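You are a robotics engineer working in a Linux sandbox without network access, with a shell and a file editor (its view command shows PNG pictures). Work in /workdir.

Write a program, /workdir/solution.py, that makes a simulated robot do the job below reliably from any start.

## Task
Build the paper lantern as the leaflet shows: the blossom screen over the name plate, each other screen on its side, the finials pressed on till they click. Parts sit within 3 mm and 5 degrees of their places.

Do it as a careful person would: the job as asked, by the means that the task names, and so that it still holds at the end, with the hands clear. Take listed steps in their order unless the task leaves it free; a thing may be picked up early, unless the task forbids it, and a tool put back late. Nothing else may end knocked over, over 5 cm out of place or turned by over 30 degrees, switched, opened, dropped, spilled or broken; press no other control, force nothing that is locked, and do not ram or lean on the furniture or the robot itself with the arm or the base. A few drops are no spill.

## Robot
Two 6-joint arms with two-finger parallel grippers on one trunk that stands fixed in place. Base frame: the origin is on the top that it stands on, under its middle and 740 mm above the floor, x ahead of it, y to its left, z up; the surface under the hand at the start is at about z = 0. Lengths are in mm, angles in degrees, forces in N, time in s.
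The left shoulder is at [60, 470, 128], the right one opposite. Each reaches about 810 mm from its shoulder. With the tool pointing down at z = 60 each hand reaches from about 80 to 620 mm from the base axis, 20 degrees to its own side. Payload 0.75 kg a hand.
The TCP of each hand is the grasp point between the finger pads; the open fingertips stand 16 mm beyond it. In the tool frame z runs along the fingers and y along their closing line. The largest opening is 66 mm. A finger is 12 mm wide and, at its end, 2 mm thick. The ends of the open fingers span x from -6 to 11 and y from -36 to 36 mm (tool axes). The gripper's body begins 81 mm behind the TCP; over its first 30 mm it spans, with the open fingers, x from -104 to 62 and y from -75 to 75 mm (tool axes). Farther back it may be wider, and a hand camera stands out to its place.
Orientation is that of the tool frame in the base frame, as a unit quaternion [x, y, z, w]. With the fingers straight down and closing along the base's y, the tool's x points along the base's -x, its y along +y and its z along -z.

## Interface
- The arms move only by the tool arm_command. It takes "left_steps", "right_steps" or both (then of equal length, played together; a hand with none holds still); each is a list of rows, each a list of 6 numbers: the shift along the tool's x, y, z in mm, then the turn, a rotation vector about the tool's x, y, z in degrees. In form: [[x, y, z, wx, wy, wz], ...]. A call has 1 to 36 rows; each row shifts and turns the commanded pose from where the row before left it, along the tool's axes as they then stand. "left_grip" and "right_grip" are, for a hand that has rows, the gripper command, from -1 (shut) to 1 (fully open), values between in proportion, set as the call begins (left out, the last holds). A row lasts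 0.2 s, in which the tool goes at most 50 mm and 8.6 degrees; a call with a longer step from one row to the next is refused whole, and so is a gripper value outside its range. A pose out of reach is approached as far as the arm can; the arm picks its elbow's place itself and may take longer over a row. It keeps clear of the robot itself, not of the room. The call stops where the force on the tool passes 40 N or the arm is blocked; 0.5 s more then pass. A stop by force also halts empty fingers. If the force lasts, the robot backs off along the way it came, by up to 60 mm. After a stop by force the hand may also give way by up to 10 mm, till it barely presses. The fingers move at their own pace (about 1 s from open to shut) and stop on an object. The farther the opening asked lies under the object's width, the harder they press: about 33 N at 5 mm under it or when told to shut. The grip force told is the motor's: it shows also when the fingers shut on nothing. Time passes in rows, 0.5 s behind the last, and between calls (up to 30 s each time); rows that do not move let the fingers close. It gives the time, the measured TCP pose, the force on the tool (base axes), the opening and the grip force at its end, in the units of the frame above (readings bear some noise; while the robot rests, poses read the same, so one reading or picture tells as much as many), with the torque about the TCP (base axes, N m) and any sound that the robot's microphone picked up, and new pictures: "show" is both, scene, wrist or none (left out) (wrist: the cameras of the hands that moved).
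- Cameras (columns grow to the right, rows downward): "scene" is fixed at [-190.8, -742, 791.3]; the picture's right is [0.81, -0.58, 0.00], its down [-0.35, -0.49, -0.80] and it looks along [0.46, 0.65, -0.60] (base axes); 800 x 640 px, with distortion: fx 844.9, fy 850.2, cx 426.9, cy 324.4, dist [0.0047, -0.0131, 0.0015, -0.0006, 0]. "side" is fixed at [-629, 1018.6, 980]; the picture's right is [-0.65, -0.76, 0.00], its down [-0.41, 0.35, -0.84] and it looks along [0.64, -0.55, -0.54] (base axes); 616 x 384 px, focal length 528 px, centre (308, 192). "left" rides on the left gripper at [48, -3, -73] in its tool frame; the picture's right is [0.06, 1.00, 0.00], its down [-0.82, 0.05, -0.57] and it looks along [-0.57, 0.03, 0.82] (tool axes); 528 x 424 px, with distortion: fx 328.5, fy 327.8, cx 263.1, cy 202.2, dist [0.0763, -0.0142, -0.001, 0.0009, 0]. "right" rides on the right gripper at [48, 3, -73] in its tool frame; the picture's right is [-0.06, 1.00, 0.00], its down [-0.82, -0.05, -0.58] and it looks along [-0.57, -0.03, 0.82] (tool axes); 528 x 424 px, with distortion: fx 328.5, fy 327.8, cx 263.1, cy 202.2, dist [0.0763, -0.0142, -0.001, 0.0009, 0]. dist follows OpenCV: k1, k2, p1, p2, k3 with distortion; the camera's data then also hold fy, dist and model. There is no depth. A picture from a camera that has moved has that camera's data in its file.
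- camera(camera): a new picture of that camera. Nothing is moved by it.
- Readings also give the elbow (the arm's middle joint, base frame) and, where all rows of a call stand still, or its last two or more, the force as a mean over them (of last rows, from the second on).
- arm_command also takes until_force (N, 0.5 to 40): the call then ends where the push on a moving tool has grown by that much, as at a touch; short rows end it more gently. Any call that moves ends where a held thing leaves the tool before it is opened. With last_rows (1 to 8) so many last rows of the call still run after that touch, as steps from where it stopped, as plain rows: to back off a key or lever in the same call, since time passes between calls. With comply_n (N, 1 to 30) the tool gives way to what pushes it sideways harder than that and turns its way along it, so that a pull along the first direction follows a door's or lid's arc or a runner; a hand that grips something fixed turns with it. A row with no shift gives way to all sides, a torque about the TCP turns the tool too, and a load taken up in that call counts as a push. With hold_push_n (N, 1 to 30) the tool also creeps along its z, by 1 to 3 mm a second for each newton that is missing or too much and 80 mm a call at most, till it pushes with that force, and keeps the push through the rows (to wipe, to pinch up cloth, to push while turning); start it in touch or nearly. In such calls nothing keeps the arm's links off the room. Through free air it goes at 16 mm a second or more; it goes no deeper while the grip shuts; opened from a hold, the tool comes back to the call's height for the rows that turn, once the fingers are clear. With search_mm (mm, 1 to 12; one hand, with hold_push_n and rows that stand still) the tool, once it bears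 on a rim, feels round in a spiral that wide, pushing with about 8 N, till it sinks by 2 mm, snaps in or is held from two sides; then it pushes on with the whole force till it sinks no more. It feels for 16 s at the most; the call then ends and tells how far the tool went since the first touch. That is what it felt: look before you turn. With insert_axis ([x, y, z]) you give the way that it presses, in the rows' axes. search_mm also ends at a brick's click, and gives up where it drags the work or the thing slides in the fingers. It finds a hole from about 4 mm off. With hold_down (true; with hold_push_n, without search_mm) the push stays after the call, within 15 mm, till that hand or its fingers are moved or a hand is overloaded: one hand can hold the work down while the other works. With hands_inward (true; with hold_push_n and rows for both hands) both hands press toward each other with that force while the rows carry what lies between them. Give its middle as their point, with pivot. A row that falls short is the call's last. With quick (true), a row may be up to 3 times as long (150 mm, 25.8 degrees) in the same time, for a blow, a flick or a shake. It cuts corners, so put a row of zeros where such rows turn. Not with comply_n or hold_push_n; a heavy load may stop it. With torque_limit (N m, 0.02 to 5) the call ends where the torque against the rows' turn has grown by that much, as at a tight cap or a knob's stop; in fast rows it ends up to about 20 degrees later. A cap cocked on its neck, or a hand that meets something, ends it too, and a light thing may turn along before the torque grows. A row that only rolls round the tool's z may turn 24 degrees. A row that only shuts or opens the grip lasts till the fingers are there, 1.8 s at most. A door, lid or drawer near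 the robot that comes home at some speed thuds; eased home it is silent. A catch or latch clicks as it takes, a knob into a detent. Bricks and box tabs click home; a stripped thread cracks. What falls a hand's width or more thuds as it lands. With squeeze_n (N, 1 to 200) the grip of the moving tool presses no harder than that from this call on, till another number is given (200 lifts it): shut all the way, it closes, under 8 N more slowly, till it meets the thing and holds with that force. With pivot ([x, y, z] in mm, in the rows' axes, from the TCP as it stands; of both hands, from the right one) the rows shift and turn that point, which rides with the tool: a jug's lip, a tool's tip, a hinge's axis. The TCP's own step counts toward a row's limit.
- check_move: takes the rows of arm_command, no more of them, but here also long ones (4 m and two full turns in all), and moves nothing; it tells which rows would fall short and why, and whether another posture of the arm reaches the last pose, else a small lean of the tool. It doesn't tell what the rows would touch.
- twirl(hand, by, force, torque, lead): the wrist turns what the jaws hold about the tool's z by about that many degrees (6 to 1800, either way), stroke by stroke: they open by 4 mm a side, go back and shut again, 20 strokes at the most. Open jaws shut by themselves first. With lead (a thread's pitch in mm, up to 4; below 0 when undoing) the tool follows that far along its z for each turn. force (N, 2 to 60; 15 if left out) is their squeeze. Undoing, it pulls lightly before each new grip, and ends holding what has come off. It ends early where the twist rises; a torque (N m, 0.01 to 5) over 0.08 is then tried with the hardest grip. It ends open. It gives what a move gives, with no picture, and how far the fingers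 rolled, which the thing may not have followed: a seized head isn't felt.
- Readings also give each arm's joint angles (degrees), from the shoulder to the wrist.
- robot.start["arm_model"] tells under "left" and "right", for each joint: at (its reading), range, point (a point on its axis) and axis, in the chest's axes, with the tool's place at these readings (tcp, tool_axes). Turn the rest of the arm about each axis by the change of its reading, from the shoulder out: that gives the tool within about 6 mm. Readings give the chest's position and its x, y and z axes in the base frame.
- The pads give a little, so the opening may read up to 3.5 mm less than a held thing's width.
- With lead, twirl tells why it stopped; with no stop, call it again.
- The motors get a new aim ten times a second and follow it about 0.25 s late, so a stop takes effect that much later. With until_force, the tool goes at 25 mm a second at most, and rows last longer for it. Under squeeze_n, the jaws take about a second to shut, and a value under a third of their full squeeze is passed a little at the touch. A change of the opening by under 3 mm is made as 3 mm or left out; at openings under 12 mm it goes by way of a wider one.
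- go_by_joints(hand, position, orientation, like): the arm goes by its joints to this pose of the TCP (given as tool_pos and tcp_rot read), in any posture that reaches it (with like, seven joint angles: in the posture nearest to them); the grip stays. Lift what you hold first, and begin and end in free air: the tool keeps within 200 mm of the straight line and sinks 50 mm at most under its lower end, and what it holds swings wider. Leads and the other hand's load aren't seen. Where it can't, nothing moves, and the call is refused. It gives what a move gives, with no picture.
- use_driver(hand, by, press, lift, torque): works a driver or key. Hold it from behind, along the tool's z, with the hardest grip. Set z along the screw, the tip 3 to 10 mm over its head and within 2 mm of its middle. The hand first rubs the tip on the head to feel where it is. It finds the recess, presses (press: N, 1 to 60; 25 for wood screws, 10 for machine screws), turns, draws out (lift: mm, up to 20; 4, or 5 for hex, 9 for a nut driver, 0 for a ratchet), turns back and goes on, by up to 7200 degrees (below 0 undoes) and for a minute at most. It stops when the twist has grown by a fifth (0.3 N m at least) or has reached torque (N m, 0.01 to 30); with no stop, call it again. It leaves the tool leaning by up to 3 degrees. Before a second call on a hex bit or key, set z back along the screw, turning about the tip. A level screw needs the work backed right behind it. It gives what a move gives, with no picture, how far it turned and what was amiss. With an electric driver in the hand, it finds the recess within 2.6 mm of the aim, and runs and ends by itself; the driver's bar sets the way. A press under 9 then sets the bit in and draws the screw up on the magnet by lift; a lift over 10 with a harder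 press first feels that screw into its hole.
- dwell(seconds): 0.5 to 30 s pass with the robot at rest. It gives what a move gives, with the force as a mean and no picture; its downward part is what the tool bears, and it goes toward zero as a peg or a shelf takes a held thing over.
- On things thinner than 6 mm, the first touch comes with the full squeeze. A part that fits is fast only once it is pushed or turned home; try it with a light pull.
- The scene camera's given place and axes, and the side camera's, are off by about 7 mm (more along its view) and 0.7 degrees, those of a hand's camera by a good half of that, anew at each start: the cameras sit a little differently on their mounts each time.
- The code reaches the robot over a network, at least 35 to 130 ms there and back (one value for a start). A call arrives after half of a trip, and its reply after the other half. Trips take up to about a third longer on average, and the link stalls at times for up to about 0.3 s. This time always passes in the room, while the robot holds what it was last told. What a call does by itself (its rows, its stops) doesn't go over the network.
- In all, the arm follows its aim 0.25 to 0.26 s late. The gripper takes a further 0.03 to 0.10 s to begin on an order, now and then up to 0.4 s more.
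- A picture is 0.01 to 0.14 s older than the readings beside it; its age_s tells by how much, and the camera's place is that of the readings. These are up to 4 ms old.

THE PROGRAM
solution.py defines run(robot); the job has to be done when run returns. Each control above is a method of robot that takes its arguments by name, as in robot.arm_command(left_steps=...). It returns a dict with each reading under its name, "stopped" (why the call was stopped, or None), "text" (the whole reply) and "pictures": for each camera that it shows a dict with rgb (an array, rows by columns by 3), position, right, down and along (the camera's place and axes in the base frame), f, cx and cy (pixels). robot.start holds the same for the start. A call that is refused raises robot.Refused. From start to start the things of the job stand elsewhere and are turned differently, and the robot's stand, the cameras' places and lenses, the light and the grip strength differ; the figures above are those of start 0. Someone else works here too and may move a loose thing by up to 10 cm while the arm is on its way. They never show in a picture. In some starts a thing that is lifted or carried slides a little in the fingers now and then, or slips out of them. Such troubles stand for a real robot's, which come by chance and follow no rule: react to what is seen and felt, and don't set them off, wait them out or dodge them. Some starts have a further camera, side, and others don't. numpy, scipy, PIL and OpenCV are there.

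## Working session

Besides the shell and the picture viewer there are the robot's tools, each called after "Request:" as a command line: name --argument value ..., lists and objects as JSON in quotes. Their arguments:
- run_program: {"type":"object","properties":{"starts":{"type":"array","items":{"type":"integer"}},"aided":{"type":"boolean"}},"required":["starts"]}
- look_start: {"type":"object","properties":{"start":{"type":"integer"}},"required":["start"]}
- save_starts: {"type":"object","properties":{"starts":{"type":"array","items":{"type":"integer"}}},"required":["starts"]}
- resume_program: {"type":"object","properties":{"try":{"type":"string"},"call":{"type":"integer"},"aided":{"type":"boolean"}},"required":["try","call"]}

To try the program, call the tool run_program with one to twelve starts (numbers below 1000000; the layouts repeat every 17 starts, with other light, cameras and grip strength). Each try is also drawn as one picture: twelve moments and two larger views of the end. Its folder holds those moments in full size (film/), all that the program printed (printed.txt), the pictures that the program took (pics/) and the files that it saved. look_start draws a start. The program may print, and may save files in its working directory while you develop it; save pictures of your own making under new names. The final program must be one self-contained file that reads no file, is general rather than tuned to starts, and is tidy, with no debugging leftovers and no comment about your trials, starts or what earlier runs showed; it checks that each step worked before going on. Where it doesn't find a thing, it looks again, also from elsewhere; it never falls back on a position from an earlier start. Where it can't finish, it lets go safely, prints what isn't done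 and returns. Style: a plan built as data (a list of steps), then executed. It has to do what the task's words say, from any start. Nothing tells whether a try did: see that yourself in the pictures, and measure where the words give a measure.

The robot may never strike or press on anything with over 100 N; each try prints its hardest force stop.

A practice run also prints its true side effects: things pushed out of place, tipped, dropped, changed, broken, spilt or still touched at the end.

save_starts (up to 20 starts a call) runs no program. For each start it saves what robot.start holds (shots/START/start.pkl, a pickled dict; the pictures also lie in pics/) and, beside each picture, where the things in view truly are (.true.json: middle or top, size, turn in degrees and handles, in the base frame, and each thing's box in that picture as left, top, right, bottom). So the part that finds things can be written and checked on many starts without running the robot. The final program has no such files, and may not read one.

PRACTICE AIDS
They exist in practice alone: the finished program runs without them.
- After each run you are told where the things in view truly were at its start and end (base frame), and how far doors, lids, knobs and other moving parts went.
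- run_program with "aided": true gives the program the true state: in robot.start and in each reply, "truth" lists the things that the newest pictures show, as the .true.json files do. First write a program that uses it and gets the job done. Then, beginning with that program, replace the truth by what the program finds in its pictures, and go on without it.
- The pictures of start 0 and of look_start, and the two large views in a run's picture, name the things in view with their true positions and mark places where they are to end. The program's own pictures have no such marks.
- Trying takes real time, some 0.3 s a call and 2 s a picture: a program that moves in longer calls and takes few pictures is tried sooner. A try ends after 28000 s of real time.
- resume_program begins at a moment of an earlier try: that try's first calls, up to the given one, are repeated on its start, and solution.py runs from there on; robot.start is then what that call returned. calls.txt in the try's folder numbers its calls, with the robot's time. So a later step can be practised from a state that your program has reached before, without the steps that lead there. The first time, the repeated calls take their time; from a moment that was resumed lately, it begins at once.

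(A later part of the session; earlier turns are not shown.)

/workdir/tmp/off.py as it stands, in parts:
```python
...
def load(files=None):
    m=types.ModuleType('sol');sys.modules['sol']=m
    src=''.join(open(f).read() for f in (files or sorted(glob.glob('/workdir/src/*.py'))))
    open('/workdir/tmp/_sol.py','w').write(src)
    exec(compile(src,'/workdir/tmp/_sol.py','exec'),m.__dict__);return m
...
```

```bash
cd /workdir; cat src/c_vision.py
```

```text
# ---------------------------------------------------------------- what is known of the room

class Node:
    """A frame that hangs on another one (or on the table), perhaps with a shape."""

    def __init__(self, name, index, shape):
        self.name, self.shape = name, shape
        self.span = slice(6 * index, 6 * index + 6)
        self.parent, self.local = None, np.eye(4)

    @property
    def pose(self):
        return self.local if self.parent is None else self.parent.pose @ self.local

    @property
    def place(self):
        return self.pose[:3, 3]

    def line(self):
        return [self] + (self.parent.line() if self.parent else [])


class World:
    """A tree of frames with the joint uncertainty of their local poses (mm and degrees)."""

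    def __init__(self):
        self.nodes, self.doubt = [], np.zeros((0, 0))

    def add(self, name, parent, local, spread, shape=None):
        node = Node(name, len(self.nodes), shape)
        self.nodes.append(node)
        self.doubt = np.pad(self.doubt, (0, 6))
        self.hang(node, parent, local, spread)
        return node

    def hang(self, node, parent, local, spread):
        node.parent, node.local = parent, local
        self.doubt[node.span, :] = self.doubt[:, node.span] = 0
        self.loosen(node, spread)

    def loosen(self, node, spread):
        self.doubt[node.span, node.span] += np.diag(np.square(spread))

    def fade(self, node, keep, spread):
        """Let a node's offset decay to nothing, and its uncertainty to spread."""
        node.local = step_pose(keep * step_between(np.eye(4), node.local))
        self.doubt[node.span, :] *= keep
        self.doubt[:, node.span] *= keep
        self.loosen(node, np.sqrt(1 - keep ** 2) * np.asarray(spread))

    def sensitivity(self, node, seen_from, points, directions):
        """How points of node move along directions, as seen from another node, with every local pose."""
        J = np.zeros((len(points), len(self.doubt)))
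        for sign, chain in ((1, node.line()), (-1, seen_from.line() if seen_from else [])):
            for link in chain:
                T = link.pose
                moment = np.radians(np.cross(points - T[:3, 3], directions))
                J[:, link.span] += sign * np.hstack([directions @ T[:3, :3], moment @ T[:3, :3]])
        return J

    def spread(self, node, seen_from, point=(0, 0, 0)):
        """The uncertainty, along the room's axes, of a point of node as seen from another node."""
        J = self.sensitivity(node, seen_from, np.tile(apply(node.pose, point), (3, 1)), np.eye(3))
        return np.sqrt(np.maximum(np.diag(J @ self.doubt @ J.T), 0))

    def save(self):
        return [(n.parent, n.local) for n in self.nodes], self.doubt.copy()

    def restore(self, saved):
        for node, (parent, local) in zip(self.nodes, saved[0]):
            node.parent, node.local = parent, local
        self.doubt = saved[1].copy()


# ---------------------------------------------------------------- pictures

class View:
    """A picture and the node of the camera that took it."""

    def __init__(self, picture, camera):
        self.camera = camera
        self.rgb = cv2.GaussianBlur(np.asarray(picture["rgb"], np.float32), (0, 0), 0.6)
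        self.focal = np.array([picture["f"], picture.get("fy", picture["f"])], float)
        self.centre = np.array([picture["cx"], picture["cy"]], float)
        self.dist = np.asarray(picture.get("dist", np.zeros(5)), float)
        self.size = np.array(self.rgb.shape[1::-1])

    def pixels(self, flat):
        """Pixels of points given as x / z, y / z in the camera's axes."""
        k1, k2, p1, p2, k3 = self.dist
        x, y = np.moveaxis(np.clip(flat, -1.4, 1.4), -1, 0)
        r2 = x * x + y * y
        gain = 1 + r2 * (k1 + r2 * (k2 + r2 * k3))
        bent = [x * gain + 2 * p1 * x * y + p2 * (r2 + 2 * x * x), y * gain + p1 * (r2 + 2 * y * y) + 2 * p2 * x * y]
        return np.stack(bent, -1) * self.focal + self.centre

    def flatten(self, points):
        seen = apply(inverse(self.camera.pose), points)
        return seen[..., :2] / np.maximum(seen[..., 2:], 1e-3), seen[..., 2]

    def inside(self, pixels, margin=3):
        return ((pixels > margin) & (pixels < self.size - 1 - margin)).all(-1)

    def read(self, pixels):
        u, v = np.moveaxis(pixels.astype(np.float32), -1, 0)
        return cv2.remap(self.rgb, u, v, cv2.INTER_CUBIC, borderMode=cv2.BORDER_REPLICATE)


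Hits = namedtuple("Hits", "depth normal material owner")


def cast(world, camera, flat):
    """What the camera's rays meet first; owner is the node's number, or -1 for the table."""
    C = camera.pose
    rays = np.c_[flat, np.ones(len(flat))]
    depth = C[2, 3] / np.maximum(-rays @ C[2, :3], 1e-3)
    hits = Hits(depth, np.tile(Z, (len(flat), 1)), np.zeros(len(flat), int), np.full(len(flat), -1))
    for number, node in enumerate(world.nodes):
        if node.shape is None:
            continue
        T = node.pose
        to_camera = inverse(C) @ T
        eye = inverse(to_camera)[:3, 3]
        for solid in node.shape.solids:
            corners = apply(to_camera, solid.corners)
            if corners[:, 2].max() < 1:
                continue
            which = np.arange(len(flat))
            if corners[:, 2].min() > 1:
                outline = corners[:, :2] / corners[:, 2:]
                low, high = outline.min(0), outline.max(0)
                which = which[(flat[:, 0] > low[0]) & (flat[:, 0] < high[0])
                              & (flat[:, 1] > low[1]) & (flat[:, 1] < high[1])]
            if not len(which):
                continue
            normals = solid.planes[:, :3]
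            rate = rays[which] @ (to_camera[:3, :3] @ normals.T) + 1e-12
            reach = -(normals @ eye + solid.planes[:, 3]) / rate
            entries = np.where(rate < 0, reach, -np.inf)
            entry = entries.max(1)
            met = (entry < np.where(rate > 0, reach, np.inf).min(1)) & (entry > 0) & (entry < depth[which])
            which = which[met]
            depth[which] = entry[met]
            hits.normal[which] = normals[entries[met].argmax(1)] @ T[:3, :3].T
            hits.material[which], hits.owner[which] = solid.material, number
    return hits


Edges = namedtuple("Edges", "owner point pixel normal step J")
EDGE_SPACING = 4.0      # pixels between the points at which an edge is looked for
EDGE_NOISE = 1.4        # pixels; wider than one point's scatter, as neighbours share their errors


def expected_edges(world, view):
    """Points of the edges that the view should show, with the colour step across each."""
    C = view.camera.pose
    focal = view.focal.mean()
    found = []
    for number, node in enumerate(world.nodes):
        if node.shape is None:
            continue
        T, rows = node.pose, node.shape.edges
        sight = apply(inverse(T), C[:3, 3]) - rows[:, :3]
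        front1, front2 = (sight * rows[:, 6:9]).sum(1) > 0, (sight * rows[:, 9:12]).sum(1) > 0
        sharp = (rows[:, 6:9] * rows[:, 9:12]).sum(1) < 0.5
        rows = rows[(front1 != front2) | (front1 & sharp)]
        points = apply(T, rows[:, :3])
        flat, depth = view.flatten(points)
        along = view.flatten(points + 0.1 * rows[:, 3:6] @ T[:3, :3].T)[0] - flat
        rate = np.linalg.norm(along, axis=1) + 1e-12
        keep = (depth > 10) & view.inside(view.pixels(flat), 5)
        keep &= rows[:, 13] < 10 * rate * focal * rows[:, 12] / EDGE_SPACING
        across = np.c_[-along[:, 1], along[:, 0]] / rate[:, None]
        found.append(np.c_[np.full(len(rows), number), points, flat, depth, across][keep])
    found = np.vstack(found)
    found = found[cast(world, view.camera, found[:, 4:6]).depth > found[:, 6] - 0.4]
    probes = found[:, 4:6] + np.array([-2.6, -0.25, 0.25, 2.6])[:, None, None] * found[:, 7:9] / focal
    hits = cast(world, view.camera, probes.reshape(-1, 2))
    normal, material = hits.normal.reshape(4, -1, 3), hits.material.reshape(4, -1)
    depth = hits.depth.reshape(4, -1)
    alike = (material[:-1] == material[1:]) & ((normal[:-1] * normal[1:]).sum(2) > [[0.3], [0.9], [0.3]])
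    keep = alike[0] & alike[2] & (~alike[1] | (np.abs(depth[1] - depth[2]) > 8))
    look = TONES[material] + np.multiply.outer(0.45 * normal[..., 2], X)
    owner, points, flat, depth, across = np.split(found[keep], [1, 4, 6, 7], axis=1)
    owner = owner[:, 0].astype(int)
    pixel = view.pixels(flat)
    normal = (view.pixels(flat + 1e-4 * across) - pixel) / 1e-4
    gain = np.linalg.norm(normal, axis=1, keepdims=True)
    pull = (np.c_[across, -(across * flat).sum(1)] * gain / depth) @ C[:3, :3].T
    J = np.zeros((len(owner), len(world.doubt)))
    for number in np.unique(owner):
        mine = owner == number
        J[mine] = world.sensitivity(world.nodes[number], view.camera, points[mine], pull[mine])
    return Edges(owner, points, pixel, normal / gain, (look[3] - look[0])[keep], J)


def find_edges(view, edges, reach, most=5):
    """For each expected point: the offsets (pixels) of the picture's edges across it, and how well they suit."""
    if not len(edges.owner):
        return np.zeros((0, most)), np.zeros((0, most))
    half = int(max(reach.max(), most)) + 3
    offsets = np.arange(-half, half + 0.1, 0.5)
    line = edges.pixel[:, None] + offsets[:, None] * edges.normal[:, None]
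    side = 1.5 * edges.normal[:, None, ::-1] * [1, -1]
    strips = [view.read(line + k * side) for k in (-1, 0, 1)]
    strip = np.maximum(sum(strips) / 3, 0)
    slope = np.linalg.norm(strip[:, 6:-4] - strip[:, 4:-6], axis=2)
    sideways = np.linalg.norm(strips[2] - strips[0], axis=2)[:, 5:-5] / 3
    tones = tone(strip)
    seen = (tones[:, 10:] + tones[:, 9:-1] - tones[:, 1:-9] - tones[:, :-10]) / 2
    miss = seen - edges.step[:, None]
    deeper = np.abs(seen[..., 0]) * (seen[..., 0] * edges.step[:, :1] > 0)
    light = 0.5 + 0.3 * np.abs(edges.step[:, :1]) + 0.6 * deeper
    colour = 0.12 + 0.35 * np.linalg.norm(edges.step[:, 1:], axis=1, keepdims=True) + 0.2 * deeper
    suits = np.exp(-0.5 * ((miss[..., 0] / light) ** 2 + (miss[..., 1:] ** 2).sum(2) / colour ** 2))
    grain = 1.2 + 2 * np.percentile(slope, 30)
    score = (0.06 + 0.94 * suits) * (1 - np.exp(-(slope / grain / 1.5) ** 2)) / (1 + (1.5 * sideways / (slope + 0.1)) ** 4)
    offsets = offsets[5:-5]
    left, right = np.roll(slope, 1, 1), np.roll(slope, -1, 1)
    peak = (slope > left) & (slope >= right) & (np.abs(offsets) < reach[:, None]) & view.inside(line[:, 5:-5])
    peak[:, [0, -1]] = False
    exact = offsets + 0.25 * (left - right) / np.minimum(left + right - 2 * slope, -1e-6)
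    best = np.argsort(-score * peak, 1)[:, :most]
    return np.take_along_axis(exact * peak, best, 1), np.take_along_axis(score * peak, best, 1)


def settle(A, offsets, scores, state, doubt, rounds):
    """Pull the state to the edges while the tolerance contracts; gives state, uncertainty and merit."""
    for _ in range(rounds):
        tolerance = (0.45 + ((A @ doubt) * A).sum(1))[:, None]
        miss = offsets - (A @ state)[:, None]
        share = scores * np.exp(-0.5 * miss ** 2 / tolerance)
        share /= share.sum(1, keepdims=True) + 0.1
        weight = share.sum(1) / (EDGE_NOISE ** 2 + 2 * tolerance[:, 0] - 0.9)
        aim = (share * offsets).sum(1) / (share.sum(1) + 1e-12)
        after = np.linalg.inv(np.eye(len(state)) + (A.T * weight) @ A)
        state = after @ (A.T @ (weight * aim))
        doubt = 0.5 * (doubt + after)
    miss = offsets - (A @ state)[:, None]
    merit = np.log(0.1 + (scores * np.exp(-0.5 * miss ** 2)).sum(1)).sum() / 4 - 0.5 * state @ state
    return state, after, merit


def fit(world, views, passes=3, starts=4):
    """Update the world from pictures; gives {node: (edge points expected, share of them found)}."""
    values, vectors = np.linalg.eigh(world.doubt)
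    root = vectors[:, values > 1e-7] * np.sqrt(values[values > 1e-7])
    before = [node.local for node in world.nodes]
    state, doubt = np.zeros(root.shape[1]), np.eye(root.shape[1])
    dice = np.random.default_rng(0)
    for turn_number in range(passes):
        parts = []
        for view in views:
            edges = expected_edges(world, view)
            A = edges.J @ root
            reach = np.clip(3 + 3 * np.sqrt(((A @ doubt) * A).sum(1)), 4, 45)
            parts.append((edges.owner, A, *find_edges(view, edges, reach)))
        owner, A, offsets, scores = (np.concatenate(column) for column in zip(*parts))
        offsets = offsets + (A @ state)[:, None]
        tries = [(state, doubt), (state, doubt / 16)]
        if turn_number == 0:
            tries += [(dice.normal(size=len(state)) * 0.8, doubt / 3) for _ in range(starts)]
        state, after, _ = max((settle(A, offsets, scores, *start, 14) for start in tries), key=lambda t: t[2])
        doubt = 0.98 * after + 0.02 * doubt
        change = root @ state
        for node, local in zip(world.nodes, before):
            node.local = local @ step_pose(change[node.span])
    world.doubt = root @ after @ root.T
    met = ((np.abs(offsets - (A @ state)[:, None]) < 1.2) & (scores > 0.15)).any(1)
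    return {world.nodes[n]: (int((owner == n).sum()), float(met[owner == n].mean())) for n in np.unique(owner)}
```

```bash
cd /workdir; cat tmp/off.py tmp/dims.py tmp/cal1.py tmp/kin.py tmp/exlib.py tmp/rec.py tmp/show.py
```

```text
import sys,types,pickle,glob,time,numpy as np,cv2
sys.path.insert(0,'/workdir/tmp')
np.set_printoptions(precision=2,suppress=True,linewidth=200)
def load(files=None):
    m=types.ModuleType('sol');sys.modules['sol']=m
    src=''.join(open(f).read() for f in (files or sorted(glob.glob('/workdir/src/*.py'))))
    open('/workdir/tmp/_sol.py','w').write(src)
    exec(compile(src,'/workdir/tmp/_sol.py','exec'),m.__dict__);return m
def overlay(m,world,view,sc=2):
    e=m.expected_edges(world,view)
    o,s=m.find_edges(view,e,np.full(len(e.owner),4.))
    ok=((np.abs(o)<1.2)&(s>.15)).any(1)
    im=cv2.resize((255*(np.clip(view.rgb,0,255)/255)**.75).astype('u1')[...,::-1].copy(),None,fx=sc,fy=sc,interpolation=cv2.INTER_CUBIC)
    for p,k in zip(e.pixel,ok):
        cv2.circle(im,tuple(np.round(((p+.5)*sc-.5)*16).astype(int)),16 if sc>1.2 else 10,(0,255,0) if k else (255,0,255),-1,cv2.LINE_AA,4)
    return im
def mosaic(ims,nc,f='/workdir/tmp/a.png'):
    ims=list(ims)
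    while len(ims)%nc: ims.append(ims[0]*0)
    cv2.imwrite(f,np.vstack([np.hstack(ims[i:i+nc]) for i in range(0,len(ims),nc)]))
def readrec(d,pics=True):
    out=[];f=open(d+'/rec.pkl','rb')
    while True:
        try: n,k,r=pickle.load(f)
        except Exception: return out
        if pics:
            for p in (r.get('pictures') or {}).values(): p['rgb']=cv2.imdecode(p['rgb'],1)
        out.append((n,k,r))
D=dict(base_t=26,sock=62,hole=13,plate_w=60,plate_y0=71,plate_y1=85,
 shoulder=16,bh=88,ch=79,ph=10,sw=56.5,sh=108,st=3,top=125,gw=7.5,gd=5,pin=4,
 prx=52,pry=52,prt=22,srx=92,sry=69,srt=20,slot=7.5,slotl=114,
 stile=12,bar=10,bot=10,paper=1,win=50,chole=10,disc_r=22,disc_h=6,
 bulb_r=19,bulb_z=89,f_r=11.5,f_h=9,f_w=9,f_z=19,f_b=11.3)
def shapes(m,d):
    box,slab,about,turned,Shape=m.box,m.slab,m.about,m.turned,m.Shape
    import numpy as np
    S={}
    cs=[(a*d['sock'],b*d['sock']) for a in(-1,1) for b in(-1,1)]
    t=d['base_t']
    ball=lambda r,z,a0,a1,n=6:[(r*np.cos(a),z+r*np.sin(a)) for a in np.radians(np.linspace(a0,a1,n))]
    S['base']=Shape(slab((-d['bh'],d['bh']),(-d['bh'],d['bh']),(0,t),[(about(x,d['hole']),about(y,d['hole'])) for x,y in cs],'walnut')
       +[box(about(0,d['plate_w']),(-d['plate_y1'],-d['plate_y0']),(t-1,t+.3),'plate'),
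         turned([(d['disc_r'],t),(d['disc_r'],t+d['disc_h'])],'gold'),turned([(10,t),(10,t+30),(18,t+45)],'white',False),
         turned(ball(d['bulb_r'],d['bulb_z'],-40,85),'white',False)])
    P=d['ph'];T=(-d['st'],d['st'])
    g,h=d['gw'],d['top']
    S['post']=Shape(slab((-P,P),(-P,P),(d['shoulder'],h),[((P-d['gd'],P),about(0,g)),(about(0,g),(P-d['gd'],P))],'walnut')
       +[turned([(d['pin'],h),(d['pin'],149-3),(2,149)],'pine')])
    S['prack']=Shape([box((-d['prx'],d['prx']),(-d['pry'],d['pry']),(0,d['prt']),'pine')])
    S['srack']=Shape(slab((-d['srx'],d['srx']),(-d['sry'],d['sry']),(0,d['srt']),[(about(x,d['slot']),about(0,d['slotl'])) for x in(-75,-25,25,75)],'pine'))
    for c in ['pink','green','red','blue']:
        w=d['sw'];s=w-d['stile'];top=d['sh']-d['bar']
        S[c]=Shape([box((-w,w),T,(top,d['sh']),c),box((-w,-s),T,(0,top),'pine'),box((s,w),T,(0,top),'pine'),box((-s,s),T,(0,d['bot']),'pine'),box((-s,s),about(0,d['paper']),(d['bot'],top),'white',False)])
    S['crown']=Shape(slab((-d['ch'],d['ch']),(-d['ch'],d['ch']),(0,12),[(about(x,d['chole']),about(y,d['chole'])) for x,y in cs]+[((-d['win'],d['win']),)*2],'walnut'))
    S['finial']=Shape([turned([(d['f_r'],0),(d['f_r'],d['f_h']),(d['f_w'],d['f_h']+2)],'gold'),turned(ball(d['f_b'],d['f_z'],-40,50,5)+[(.5,32)],'gold')])
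    return S
from off import *
import dims
m=load(['src/a_geom.py','src/c_vision.py'])
from scipy.spatial.transform import Rotation as Rot
L=pickle.load(open('runs/003_start1/log.pkl','rb'))+pickle.load(open('runs/004_start1/log.pkl','rb'))[18:]
d=dims.D;S=dims.shapes(m,d)
def build(S,d):
    w=m.World();at=lambda x,y,z,a:m.shift(x,y,z)@m.turn(m.Z,a)
    f=[.5,.5,0,0,0,.5]
    w.add('base',None,at(234,127,0,-90),f,S['base'])
    pr=w.add('prack',None,at(215,314.5,0,0),f,S['prack']);sr=w.add('srack',None,at(225,-95,0,0),f,S['srack'])
    for x,y,a in[(-30,27.5,-90),(30,27.5,0),(-30,-27.5,-90),(30,-27.5,180)]: w.add('post',pr,at(x,y,6,a),[.2,.2,0,.1,.1,.2],S['post'])
    for c,x in zip(['green','blue','pink','red'],(-75,-25,25,75)): w.add(c,sr,at(x,0,5,-90),[.2,.2,0,.3,0,.1],S[c])
    w.add('crown',None,at(379,315,10,-93),f,S['crown'])
    for x,y in[(152,-219),(187,-282),(298,-292),(318,-196)]: w.add('finial',None,at(x,y,0,0),[.5,.5,0,0,0,0],S['finial'])
    return w
def campose(p): return m.pose(p['position'],Rot.from_matrix(np.array([p['right'],p['down'],p['along']]).T).as_matrix())
if __name__=='__main__':
  ims=[];res={}
  for i,(n,side,rd,r) in enumerate(L):
    w=build(S,d);p=r['pictures'][side]
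    T=m.pose(rd[side+'_tool_pos'],Rot.from_quat(rd[side+'_tcp_rot']).as_matrix())
    h=w.add('h',None,T,[7,7,7,3,3,3]);c=w.add('c',h,m.inverse(T)@campose(p),[0]*6)
    v=m.View(p,c);t=time.time();q=m.fit(w,[v],4,12)
    n=sum(a for a,b in q.values())
    print(i,side,m.step_between(T,h.pose),n,round(sum(a*b for a,b in q.values())/max(n,1),2),round(time.time()-t,1),rd[side+'_joint angles'])
    res[i]=h.pose
    ims.append(overlay(m,w,v,1.25));cv2.putText(ims[-1],str(i),(5,520),0,.7,(0,255,255),2)
  pickle.dump((res,ims),open('tmp/cal1.pkl','wb'))
  mosaic([ims[i] for i in(1,3,5,7,9,12,13,16,20)],3)
from cal1 import *
from scipy.optimize import least_squares
d,H,_=pickle.load(open('tmp/cal2.pkl','rb'))
st=pickle.load(open('shots/1/start.pkl','rb'))
def fk(side,q):
    a=st['arm_model'][side];T=m.pose(st['chest position'],np.array(st['chest axes']).T);fr=[]
    for k in range(7):
        if k==2: continue
        ax=np.array(a['axis'][k]);ax/=np.linalg.norm(ax);p=np.array(a['point'][k])
        T=T@m.pose(p)@m.turn(ax,q[k]-a['at'][k])@m.pose(-p);fr.append((m.apply(T,p),T[:3,:3]@ax))
    return T@m.pose(a['tcp'],Rot.from_matrix(np.array(a['tool_axes']).T).as_matrix()),fr
for side in['left','right']:
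    rows=[]
    for i,(n,s,rd,r) in enumerate(L):
        if s!=side or i in(8,15,16,17): continue
        T=m.pose(rd[side+'_tool_pos'],Rot.from_quat(rd[side+'_tcp_rot']).as_matrix())
        F,fr=fk(side,rd[side+'_joint angles'])
        J=np.array([np.r_[T[:3,:3].T@np.cross(a,T[:3,3]-p)*np.pi/180,T[:3,:3].T@a] for p,a in fr]).T
        # gravity moment stand-ins
        cm=[(fr[1][0]+fr[2][0])/2,(fr[2][0]+fr[4][0])/2,(fr[4][0]+T[:3,3])/2];ms=[.8,.8,.8]
        tq=np.array([sum(w*np.cross(c-p,-m.Z)@a for c,w,kk in zip(cm,ms,(1,2,5)) if kk>=k)/100 for k,(p,a) in enumerate(fr)])
        rows.append((i,J,tq,m.step_between(T,H[i]),m.step_between(T,F)))
    print(side,'fk err max',np.abs([r[4] for r in rows]).max(0))
    for useg in(0,1):
        W=np.array([2,2,2,8,8,8.])
        A=np.vstack([np.c_[J,np.eye(6),J*tq*useg]*W[:,None] for i,J,tq,e,_ in rows]);b=np.concatenate([r[3]*W for r in rows])
        pr=1/np.r_[[3]*6,3,3,3,.4,.4,.4,[1]*6]
        x=np.linalg.lstsq(np.vstack([A,np.diag(pr)]),np.r_[b,np.zeros(18)],rcond=None)[0]
        res=(b-A@x).reshape(-1,6)/W
        print(' off',x[:6],'mount',x[6:12],'sag',x[12:],'\n rms',res.std(0),'max',np.abs(res).max(0))
import numpy as np, pickle, cv2
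from scipy.spatial.transform import Rotation as Rot
np.set_printoptions(precision=2,suppress=True,linewidth=200)
DOWN=np.diag([-1.,1,-1])
def ori(yaw=0,pitch=0,roll=0):
    return Rot.from_euler('z',yaw,degrees=True).as_matrix()@DOWN@Rot.from_euler('yx',[pitch,roll],degrees=True).as_matrix()
class Arm:
    def __init__(s,robot,side):
        s.r=robot;s.side=side;s.last=robot.start
        s.p,s.R=s.read()
    def read(s):
        return np.array(s.last[s.side+'_tool_pos'],float),Rot.from_quat(s.last[s.side+'_tcp_rot']).as_matrix()
    def go(s,p=None,R=None,step=40,hold=0,grip=None,**k):
        p=s.p if p is None else np.array(p,float);R=s.R if R is None else R
        rv=Rot.from_matrix(s.R.T@R).as_rotvec()
        n=int(max(1,np.ceil(np.linalg.norm(p-s.p)/step),np.ceil(np.degrees(np.linalg.norm(rv))/8)))
        rows=[];Rc=s.R
        for i in range(n):
            rows.append([*(Rc.T@(p-s.p)/n),*np.degrees(rv/n)]);Rc=Rc@Rot.from_rotvec(rv/n).as_matrix()
        rows+=[[0]*6]*hold
        a={s.side+'_steps':[[float(x) for x in r] for r in rows]}
        if grip is not None:a[s.side+'_grip']=grip
        s.last=s.r.arm_command(**a,**k);s.p,s.R=p,R
        q,Q=s.read()
        print(s.side,'t',s.last['t'],'cmd',p,'err',q-p,np.degrees(Rot.from_matrix(Q@R.T).as_rotvec()),'F',s.last[s.side+'_ft_force'],s.last['stopped'])
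        return s.last
LOG=[]
def snap(arm,name,cam=None):
    r=arm.r.camera(camera=cam or arm.side)
    LOG.append((name,arm.side,arm.last,r))
    pickle.dump(LOG,open('log.pkl','wb'))
    return r


class Recorder:
    def __init__(s,robot):
        import pickle
        s._r=robot;s.start=robot.start;s.Refused=robot.Refused;s._f=open('rec.pkl','wb');s._p=pickle;s._save('start',{},robot.start)
    def _save(s,name,k,r):
        r=dict(r)
        if r.get('pictures'): r['pictures']={c:{**p,'rgb':cv2.imencode('.png',np.asarray(p['rgb']))[1]} for c,p in r['pictures'].items()}
        s._p.dump((name,k,r),s._f);s._f.flush()
    def __getattr__(s,name):
        def call(**k):
            try: r=getattr(s._r,name)(**k)
            except s._r.Refused as e:
                s._save(name,k,{'refused':str(e)});raise
            s._save(name,k,r);return r
        return call
import pickle,sys,cv2,numpy as np
L=pickle.load(open(sys.argv[1],'rb'));idx=[int(a) for a in sys.argv[4:]];sc=float(sys.argv[2]);nc=int(sys.argv[3])
ims=[]
for i in idx:
    p=list(L[i][3]['pictures'].values())[0]
    im=cv2.resize(p['rgb'][...,::-1].copy(),None,fx=sc,fy=sc,interpolation=cv2.INTER_CUBIC);cv2.putText(im,str(i),(5,20),0,.7,(0,255,255),2);ims.append(im)
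while len(ims)%nc: ims.append(ims[0]*0)
cv2.imwrite('tmp/a.png',np.vstack([np.hstack(ims[i:i+nc]) for i in range(0,len(ims),nc)]))
```

```bash
cd /workdir; cat tmp/cal3.py; cat solution.py | tail -90; python3 -c "
import pickle,numpy as np
s=pickle.load(open('shots/1/start.pkl','rb'))
print(s.keys())
import pprint; pprint.pprint(s['arm_model']); print(s['text'] if 'text' in s else '')
print({k:v for k,v in s['pictures']['left'].items() if k!='rgb'})
d,H,_=pickle.load(open('tmp/cal2.pkl','rb'));print(d)
"; cat shots/1/pics/*scene.true.json | head -c 3000
```

```text
from cal1 import *
from joint import joint
fd=dict(x0=-5,x1=5,y0=0,y1=1.8,zt=16,X0=-25,X1=16.4,Y0=5.7,Y1=26.6)
def fshapes(m,d):
    pts=np.array([(x,y,d['zt']) for x in(d['x0'],d['x1']) for y in(d['y0'],d['y1'])]+[(x,y,-40) for x in(d['X0'],d['X1']) for y in(d['Y0'],d['Y1'])])
    S={}
    for k,s in(('fp',1),('fm',-1)):
        sh=m.Shape([m.Solid(pts*[1,s,1],'black')]);e=sh.edges
        n1,n2=e[:,6:9],e[:,9:12];has=lambda v:np.maximum(n1@v,n2@v)>.8
        inner=m.Y*-s
        sh.edges=e[(e[:,2]>-25)&~(has(m.X)&has(inner))];S[k]=sh
    return S
FS=fshapes(m,fd)
L4=pickle.load(open('runs/004_start1/log.pkl','rb'))[:12]
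groups=[[(s,rd,r['pictures'][s]) for n,s,rd,r in L4 if s==side and rd[s+'_finger_gap']>3] for side in('left','right')]
for k in range(17):
    st=pickle.load(open(f'shots/{k}/start.pkl','rb'))
    for s in('left','right'): groups.append([(s,st,st['pictures'][s])])
w=m.World();views=[];mounts=[]
class V(m.View): pass
k=0
for g in groups:
    s,rd,p=g[0];T=m.pose(rd[s+'_tool_pos'],Rot.from_quat(rd[s+'_tcp_rot']).as_matrix());M=m.inverse(T)@campose(p)
    if len(mounts)<4: print(M[:3].ravel().round(4).tolist())
    w1=m.World();c=w1.add('c',None,m.shift(0,0,2000)@M,[3,3,3,.4,.4,.4]);a=w1.add('fp',None,m.shift(0,33,2000),[0]*6,FS['fp']);b=w1.add('fm',None,m.shift(0,-33,2000),[0]*6,FS['fm'])
    m.fit(w1,[m.View(p,c)],3,8)
    cam=w.add('c',None,m.shift(0,0,-2000)@c.local,[3,3,3,.4,.4,.4]);mounts.append((cam,M))
    for s,rd,p in g:
        v=m.View(p,cam);v.gap=rd[s+'_finger_gap'];views.append(v)
a=w.add('fp',None,np.eye(4),[0]*6,FS['fp']);b=w.add('fm',None,np.eye(4),[0]*6,FS['fm'])
ee=m.expected_edges;cast0=m.cast
def cast(world,cam,flat):
    up=m.shift(0,0,2000);old=[n.local for n in world.nodes]
    C=cam.local;cam.local=m.turn(m.X,180)@m.shift(0,0,-2000)@C
    for n in(a,b): n.local=m.turn(m.X,180)@m.shift(0,0,-2000)@n.local
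    h=cast0(world,cam,flat)
    for n,l in zip(world.nodes,old): n.local=l
    return h
m.cast=cast
def ex(world,v):
    a.local=m.shift(0,v.gap/2);b.local=m.shift(0,-v.gap/2);return ee(world,v)
m.expected_edges=ex
sig={k:2. for k in fd};sig["zt"]=sig["x1"]=0
for it in range(2):
    fd=joint(m,w,views,fd,sig,fshapes,lambda n:n.name,(8,6,4) if it==0 else (6,4,3))
    E=np.array([m.step_between(M,c.local) for c,M in mounts]);Et=np.array([c.local[:3,3]-M[:3,3] for c,M in mounts])
    print('mount err mean',Et.mean(0),E.mean(0)[3:],'std',Et.std(0),E.std(0)[3:])
    w.doubt*=0
    for c,M in mounts:
        w.loosen(c,[3,3,3,.4,.4,.4])
print(Et[:2],Et[4:6])
mosaic([overlay(m,w,views[i],1.) for i in(0,3,4,12)],4)
print(Et)

def turned(profile, material, traced=True, sides=20):
    """A convex solid of revolution about z from (radius, height) pairs."""
    angles = np.arange(sides) * 2 * np.pi / sides
    return Solid([(r * np.cos(a), r * np.sin(a), z) for r, z in profile for a in angles], material, traced)


import numpy as np, pickle, cv2
from scipy.spatial.transform import Rotation as Rot
np.set_printoptions(precision=2,suppress=True,linewidth=200)
DOWN=np.diag([-1.,1,-1])
def ori(yaw=0,pitch=0,roll=0):
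    return Rot.from_euler('z',yaw,degrees=True).as_matrix()@DOWN@Rot.from_euler('yx',[pitch,roll],degrees=True).as_matrix()
class Arm:
    def __init__(s,robot,side):
        s.r=robot;s.side=side;s.last=robot.start
        s.p,s.R=s.read()
    def read(s):
        return np.array(s.last[s.side+'_tool_pos'],float),Rot.from_quat(s.last[s.side+'_tcp_rot']).as_matrix()
    def go(s,p=None,R=None,step=40,hold=0,grip=None,**k):
        p=s.p if p is None else np.array(p,float);R=s.R if R is None else R
        rv=Rot.from_matrix(s.R.T@R).as_rotvec()
        n=int(max(1,np.ceil(np.linalg.norm(p-s.p)/step),np.ceil(np.degrees(np.linalg.norm(rv))/8)))
        rows=[];Rc=s.R
        for i in range(n):
            rows.append([*(Rc.T@(p-s.p)/n),*np.degrees(rv/n)]);Rc=Rc@Rot.from_rotvec(rv/n).as_matrix()
        rows+=[[0]*6]*hold
        a={s.side+'_steps':[[float(x) for x in r] for r in rows]}
        if grip is not None:a[s.side+'_grip']=grip
        s.last=s.r.arm_command(**a,**k);s.p,s.R=p,R
        q,Q=s.read()
        print(s.side,'t',s.last['t'],'cmd',p,'err',q-p,np.degrees(Rot.from_matrix(Q@R.T).as_rotvec()),'F',s.last[s.side+'_ft_force'],s.last['stopped'])
        return s.last
LOG=[]
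def snap(arm,name,cam=None):
    r=arm.r.camera(camera=cam or arm.side)
    LOG.append((name,arm.side,arm.last,r))
    pickle.dump(LOG,open('log.pkl','wb'))
    return r


class Recorder:
    def __init__(s,robot):
        import pickle
        s._r=robot;s.start=robot.start;s.Refused=robot.Refused;s._f=open('rec.pkl','wb');s._p=pickle;s._save('start',{},robot.start)
    def _save(s,name,k,r):
        r=dict(r)
        if r.get('pictures'): r['pictures']={c:{**p,'rgb':cv2.imencode('.png',np.asarray(p['rgb']))[1]} for c,p in r['pictures'].items()}
        s._p.dump((name,k,r),s._f);s._f.flush()
    def __getattr__(s,name):
        def call(**k):
            try: r=getattr(s._r,name)(**k)
            except s._r.Refused as e:
                s._save(name,k,{'refused':str(e)});raise
            s._save(name,k,r);return r
        return call
def run(robot):
    robot=Recorder(robot);st=robot.start
    a=st['arm_model']['left'];K=[0,1,3,4,5,6]
    def fk(q):
        T=pose(st['chest position'],np.array(st['chest axes']).T);fr=[]
        for k,v in zip(K,q):
            ax=np.array(a['axis'][k]);ax/=np.linalg.norm(ax);p=np.array(a['point'][k])
            T=T@pose(p)@turn(ax,v-a['at'][k])@pose(-p);fr.append((apply(T,p),T[:3,:3]@ax))
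        T=T@pose(a['tcp'],Rot.from_matrix(np.array(a['tool_axes']).T).as_matrix())
        return T,np.array([np.r_[T[:3,:3].T@np.cross(x,T[:3,3]-p)*np.pi/180,T[:3,:3].T@x] for p,x in fr]).T
    L=Arm(robot,'left');R=Arm(robot,'right')
    R.go([300,-350,260],ori(0));L.go([230,130,200],ori(0),hold=2)
    C=pose(L.p,L.R);T0,J=fk(np.array(L.last['left_joint angles'])[K]);cur=C;out=[]
    def to(dqs,tag,hold=0):
        nonlocal cur
        rows=[]
        for dq in dqs:
            N=C@step_pose(J@dq);rows.append(step_between(cur,N).tolist());cur=N
        r=robot.arm_command(left_steps=rows+[[0]*6]*hold)
        T=pose(r['left_tool_pos'],Rot.from_quat(r['left_tcp_rot']).as_matrix())
        out.append((tag,dqs[-1],step_between(C,T),np.array(r['left_joint angles'])[K]))
    I=np.eye(6)
    for j in range(6):
        s=[.1,.1,.15,.2,.2,.25][j]
        for v in list(range(1,13))+list(range(11,-13,-1))+[-6,0]: to([I[j]*v*s],'j%d'%j)
    rng=np.random.default_rng(0)
    for mode in range(3):
      for i in range(8):
        g=rng.normal(size=6)*.3;amp=np.array([.7,.8,-1,1,1,1])
        if mode==0: seq=[g+amp*f for f in (1.2,-1,.8,-.65,.5,-.4,.3,-.2,.1,0)]
        if mode==1: seq=[g+amp*f for f in (1.2,1.2,-.9,-.9,.7,.7,-.55,-.55,.4,.4,-.25,-.25,0)]
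        if mode==2: seq=[g+amp*f for f in (2,2,1.5,1,.6,.3,.1,0)]
        to(seq,'d%d'%mode)
    pickle.dump((J,out),open('fr.pkl','wb'))
dict_keys(['stopped', 'text', 't', 'left_tool_pos', 'left_tcp_rot', 'left_ft_force', 'left_torque', 'left_finger_gap', 'left_grasp_force', 'left_joint angles', 'left_elbow', 'right_tool_pos', 'right_tcp_rot', 'right_ft_force', 'right_torque', 'right_finger_gap', 'right_grasp_force', 'right_joint angles', 'right_elbow', 'chest position', 'chest axes', 'pictures', 'arm_model'])
{'left': {'at': [13.41, 1.14, 0.0, 85.08, -0.1, 94.64, 13.29],
          'axis': [[0.0, 0.0, -1.0],
                   [0.2318, 0.9728, 0.0],
                   [0.0, 0.0, 0.0],
                   [0.2318, 0.9728, 0.0],
                   [-0.9706, 0.2313, -0.0659],
                   [0.2317, 0.9728, 0.0017],
                   [0.0142, -0.0052, 0.9999]],
          'point': [[60.0, 470.0, -48.0],
                    [60.0, 470.0, 0.0],
                    [60.0, 470.0, 0.0],
                    [123.7, 454.8, 298.8],
                    [317.8, 408.6, 312.0],
                    [414.9, 385.4, 318.6],
                    [413.4, 386.0, 213.8]],
          'range': [[-175.0, 175.0],
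                    [-104.0, 70.0],
                    [0.0, 0.0],
                    [2.0, 178.0],
                    [-175.0, 175.0],
                    [-105.0, 126.0],
                    [-175.0, 175.0]],
          'slides': [False, False, False, False, False, False, False],
          'tcp': [412.1, 386.5, 118.8],
          'tool_axes': [[-0.9999, 0.001, 0.0134],
                        [0.0011, 1.0, 0.0052],
                        [-0.0134, 0.0052, -0.9999]]},
 'right': {'at': [63.99, 43.48, 0.0, 23.2, 0.08, 114.21, 63.69],
           'axis': [[0.0, 0.0, 1.0],
                    [-0.8987, 0.4386, 0.0],
                    [0.0, 0.0, 0.0],
                    [-0.8987, 0.4386, 0.0],
                    [0.4027, 0.8253, 0.3958],
                    [-0.899, 0.438, 0.0013],
                    [-0.008, -0.0135, -0.9999]],
           'point': [[60.0, -470.0, -48.0],
                     [60.0, -470.0, 0.0],
                     [60.0, -470.0, 0.0],
                     [169.5, -245.6, 176.7],
                     [250.0, -80.6, 255.9],
                     [290.3, 2.0, 295.5],
                     [289.5, 0.5, 190.7]],
           'range': [[-175.0, 175.0],
                     [-104.0, 70.0],
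                     [0.0, 0.0],
                     [2.0, 178.0],
                     [-175.0, 175.0],
                     [-105.0, 126.0],
                     [-175.0, 175.0]],
           'slides': [False, False, False, False, False, False, False],
           'tcp': [288.8, -0.7, 95.8],
           'tool_axes': [[-1.0, -0.0049, 0.0073],
                         [-0.005, 0.9999, -0.0134],
                         [-0.0072, -0.0135, -0.9999]]}}
t: 0.0
left_tool_pos: [412.3, 386.2, 246.8]
left_tcp_rot: [0.001, 1.0, 0.003, -0.007]
left_ft_force: [0.8, 0.5, 0.2]
left_torque: [0.0, -0.01, 0.02]
left_finger_gap: 66.1
left_grasp_force: 0.0
left_joint angles: [13.4, 1.1, 0.0, 85.1, -0.1, 94.6, 13.3]
left_elbow: [123.9, 455.0, 427.0]
right_tool_pos: [288.7, -0.9, 223.7]
right_tcp_rot: [-0.003, 1.0, -0.007, -0.003]
right_ft_force: [-0.2, 0.2, -0.1]
right_torque: [0.03, 0.01, -0.01]
right_finger_gap: 66.1
right_grasp_force: 0.1
right_joint angles: [64.0, 43.5, 0.0, 23.2, 0.1, 114.2, 63.7]
right_elbow: [168.9, -246.1, 304.8]
chest position: [0.1, -0.2, 128.0]
chest axes: [[1.0, -0.0004, 0.0], [0.0004, 1.0, 0.0], [0.0, 0.0, 1.0]]
{'position': array([365.5, 384. , 319.8]), 'right': array([-0.0561,  0.9984,  0.0055]), 'down': array([0.8237, 0.0432, 0.5654]), 'along': array([ 0.5643,  0.0363, -0.8248]), 'f': 328.5, 'cx': 263.1, 'cy': 202.2, 'fy': 327.8, 'dist': array([ 0.0763, -0.0142, -0.001 ,  0.0009,  0.    ]), 'model': 'radial', 'age_s': 0.032}
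{'base_t': np.float64(33.26140593210421), 'sock': np.float64(62.12480997947482), 'hole': np.float64(12.410265655538254), 'plate_w': np.float64(60.34599927964827), 'plate_y0': np.float64(73.21165435386769), 'plate_y1': np.float64(85.40336635760711), 'shoulder': np.float64(15.913599614087355), 'bh': np.float64(87.8086886984834), 'ch': np.float64(78.92844790433905), 'ph': np.float64(9.992006489934711), 'sw': np.float64(56.37348174257766), 'sh': np.float64(107.33395019236501), 'st': np.float64(2.9199702326283963), 'top': np.float64(125.87176057244346), 'gw': np.float64(6.721626041902292), 'gd': np.float64(4.906242090365628), 'pin': np.float64(4.040776549939417), 'prx': np.float64(52.05659965081428), 'pry': np.float64(55.00967293192097), 'prt': np.float64(21.28734777867054), 'srx': np.float64(90.1431885010256), 'sry': np.float64(68.10460778403512), 'srt': np.float64(24.915450922574472), 'slot': np.float64(8.350108209893842), 'slotl': np.float64(116.36051311936434), 'stile': np.float64(11.788651052773693), 'bar': np.float64(11.550722666558958), 'bot': np.float64(10.0), 'paper': 1, 'win': np.float64(50.24649377151729), 'chole': np.float64(9.756940932883092), 'disc_r': np.float64(23.767021318227062), 'disc_h': np.float64(10.902567549256858), 'bulb_r': 19, 'bulb_z': 89, 'f_r': np.float64(10.959368851817498), 'f_h': np.float64(8.943675535436931), 'f_w': np.float64(8.999999999999883), 'f_z': np.float64(15.700940618191522), 'f_b': np.float64(11.400034055352767)}
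{"time_s": 0.0, "things": [{"name": "lantern base", "centre": [234.0, 127.0, 54.0], "size": [176.0, 176.0, 108.0], "yaw": -90.0, "tilt": 0, "foot_top_z": [0.0, 108.0], "box": [426, 273, 550, 383]}, {"name": "grooved post", "centre": [185.0, 342.0, 81.0], "size": [20.0, 20.0, 149.0], "yaw": -90.0, "tilt": 0, "foot_top_z": [6.0, 155.0], "box": [480, 374, 505, 446]}, {"name": "grooved post", "centre": [245.0, 342.0, 81.0], "size": [20.0, 20.0, 149.0], "yaw": 0.0, "tilt": 0, "foot_top_z": [6.0, 155.0], "box": [437, 361, 459, 433]}, {"name": "grooved post", "centre": [185.0, 287.0, 81.0], "size": [20.0, 20.0, 149.0], "yaw": -90.0, "tilt": 0, "foot_top_z": [6.0, 155.0], "box": [496, 342, 517, 413]}, {"name": "grooved post", "centre": [245.0, 287.0, 81.0], "size": [20.0, 20.0, 149.0], "yaw": 180.0, "tilt": 0, "foot_top_z": [6.0, 155.0], "box": [452, 329, 472, 401]}, {"name": "pink blossom screen", "centre": [250.0, -95.0, 59.0], "size": [113.0, 6.0, 108.0], "yaw": -90.0, "tilt": 0, "foot_top_z": [5.0, 113.0], "box": [519, 160, 544, 232]}, {"name": "green bamboo screen", "centre": [150.0, -95.0, 59.0], "size": [113.0, 6.0, 108.0], "yaw": -90.0, "tilt": 0, "foot_top_z": [5.0, 113.0], "box": [579, 173, 604, 249]}, {"name": "red leaf screen", "centre": [300.0, -95.0, 59.0], "size": [113.0, 6.0, 108.0], "yaw": -90.0, "tilt": 0, "foot_top_z": [5.0, 113.0], "box": [489, 153, 515, 235]}, {"name": "blue snowflake screen", "centre": [200.0, -95.0, 59.0], "size": [113.0, 6.0, 108.0], "yaw": -90.0, "tilt": 0, "foot_top_z": [5.0, 113.0], "box": [550, 166, 574, 235]}, {"name": "crown frame", "centre": [379.0, 315.0, 16.0], "size": [158.0, 158.0, 12.0], "yaw": -93.0, "tilt": 0, "foot_top_z": [10.0, 22.0], "box": [287, 327, 436, 449]}, {"name": "finial", "centre": [152.0, -219.0, 16.0], "size":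 [23.0, 23.0, 32.0], "yaw": 174.0, "tilt": 0, "foot_top_z": [0.0, 32.0], "box": [597, 188, 605, 207]}, {"name": "finial", "centre": [187.0, -282.0, 16.0], "size": [23.0, 23.0, 32.0], "yaw": 174.0, "tilt": 0, "foot_top_z": [0.0, 32.0], "box": [580, 164, 593, 182]}, {"name": "finial", "centre": [318.0, -196.0, 16.0], "size": [23.0, 23.0, 32.0], "yaw": -179.0, "tilt": 0, "foot_top_z": [0.0, 32.0]}, {"name": "finial", "centre": [298.0, -292.0, 16.0], "size": [23.0, 23.0, 32.0], "yaw": -167.0, "tilt": 0, "foot_top_z": [0.0, 32.0], "box": [523, 147, 536, 165]}, {"name": "lantern leaflet", "centre": [606.0, 540.0, 133.0], "size": [420.0, 193.0, 265.0], "yaw": -89.0, "tilt": 0, "foot_top_z": [0.0, 265.0], "box": [-3, 209, 276, 651]}]}
```

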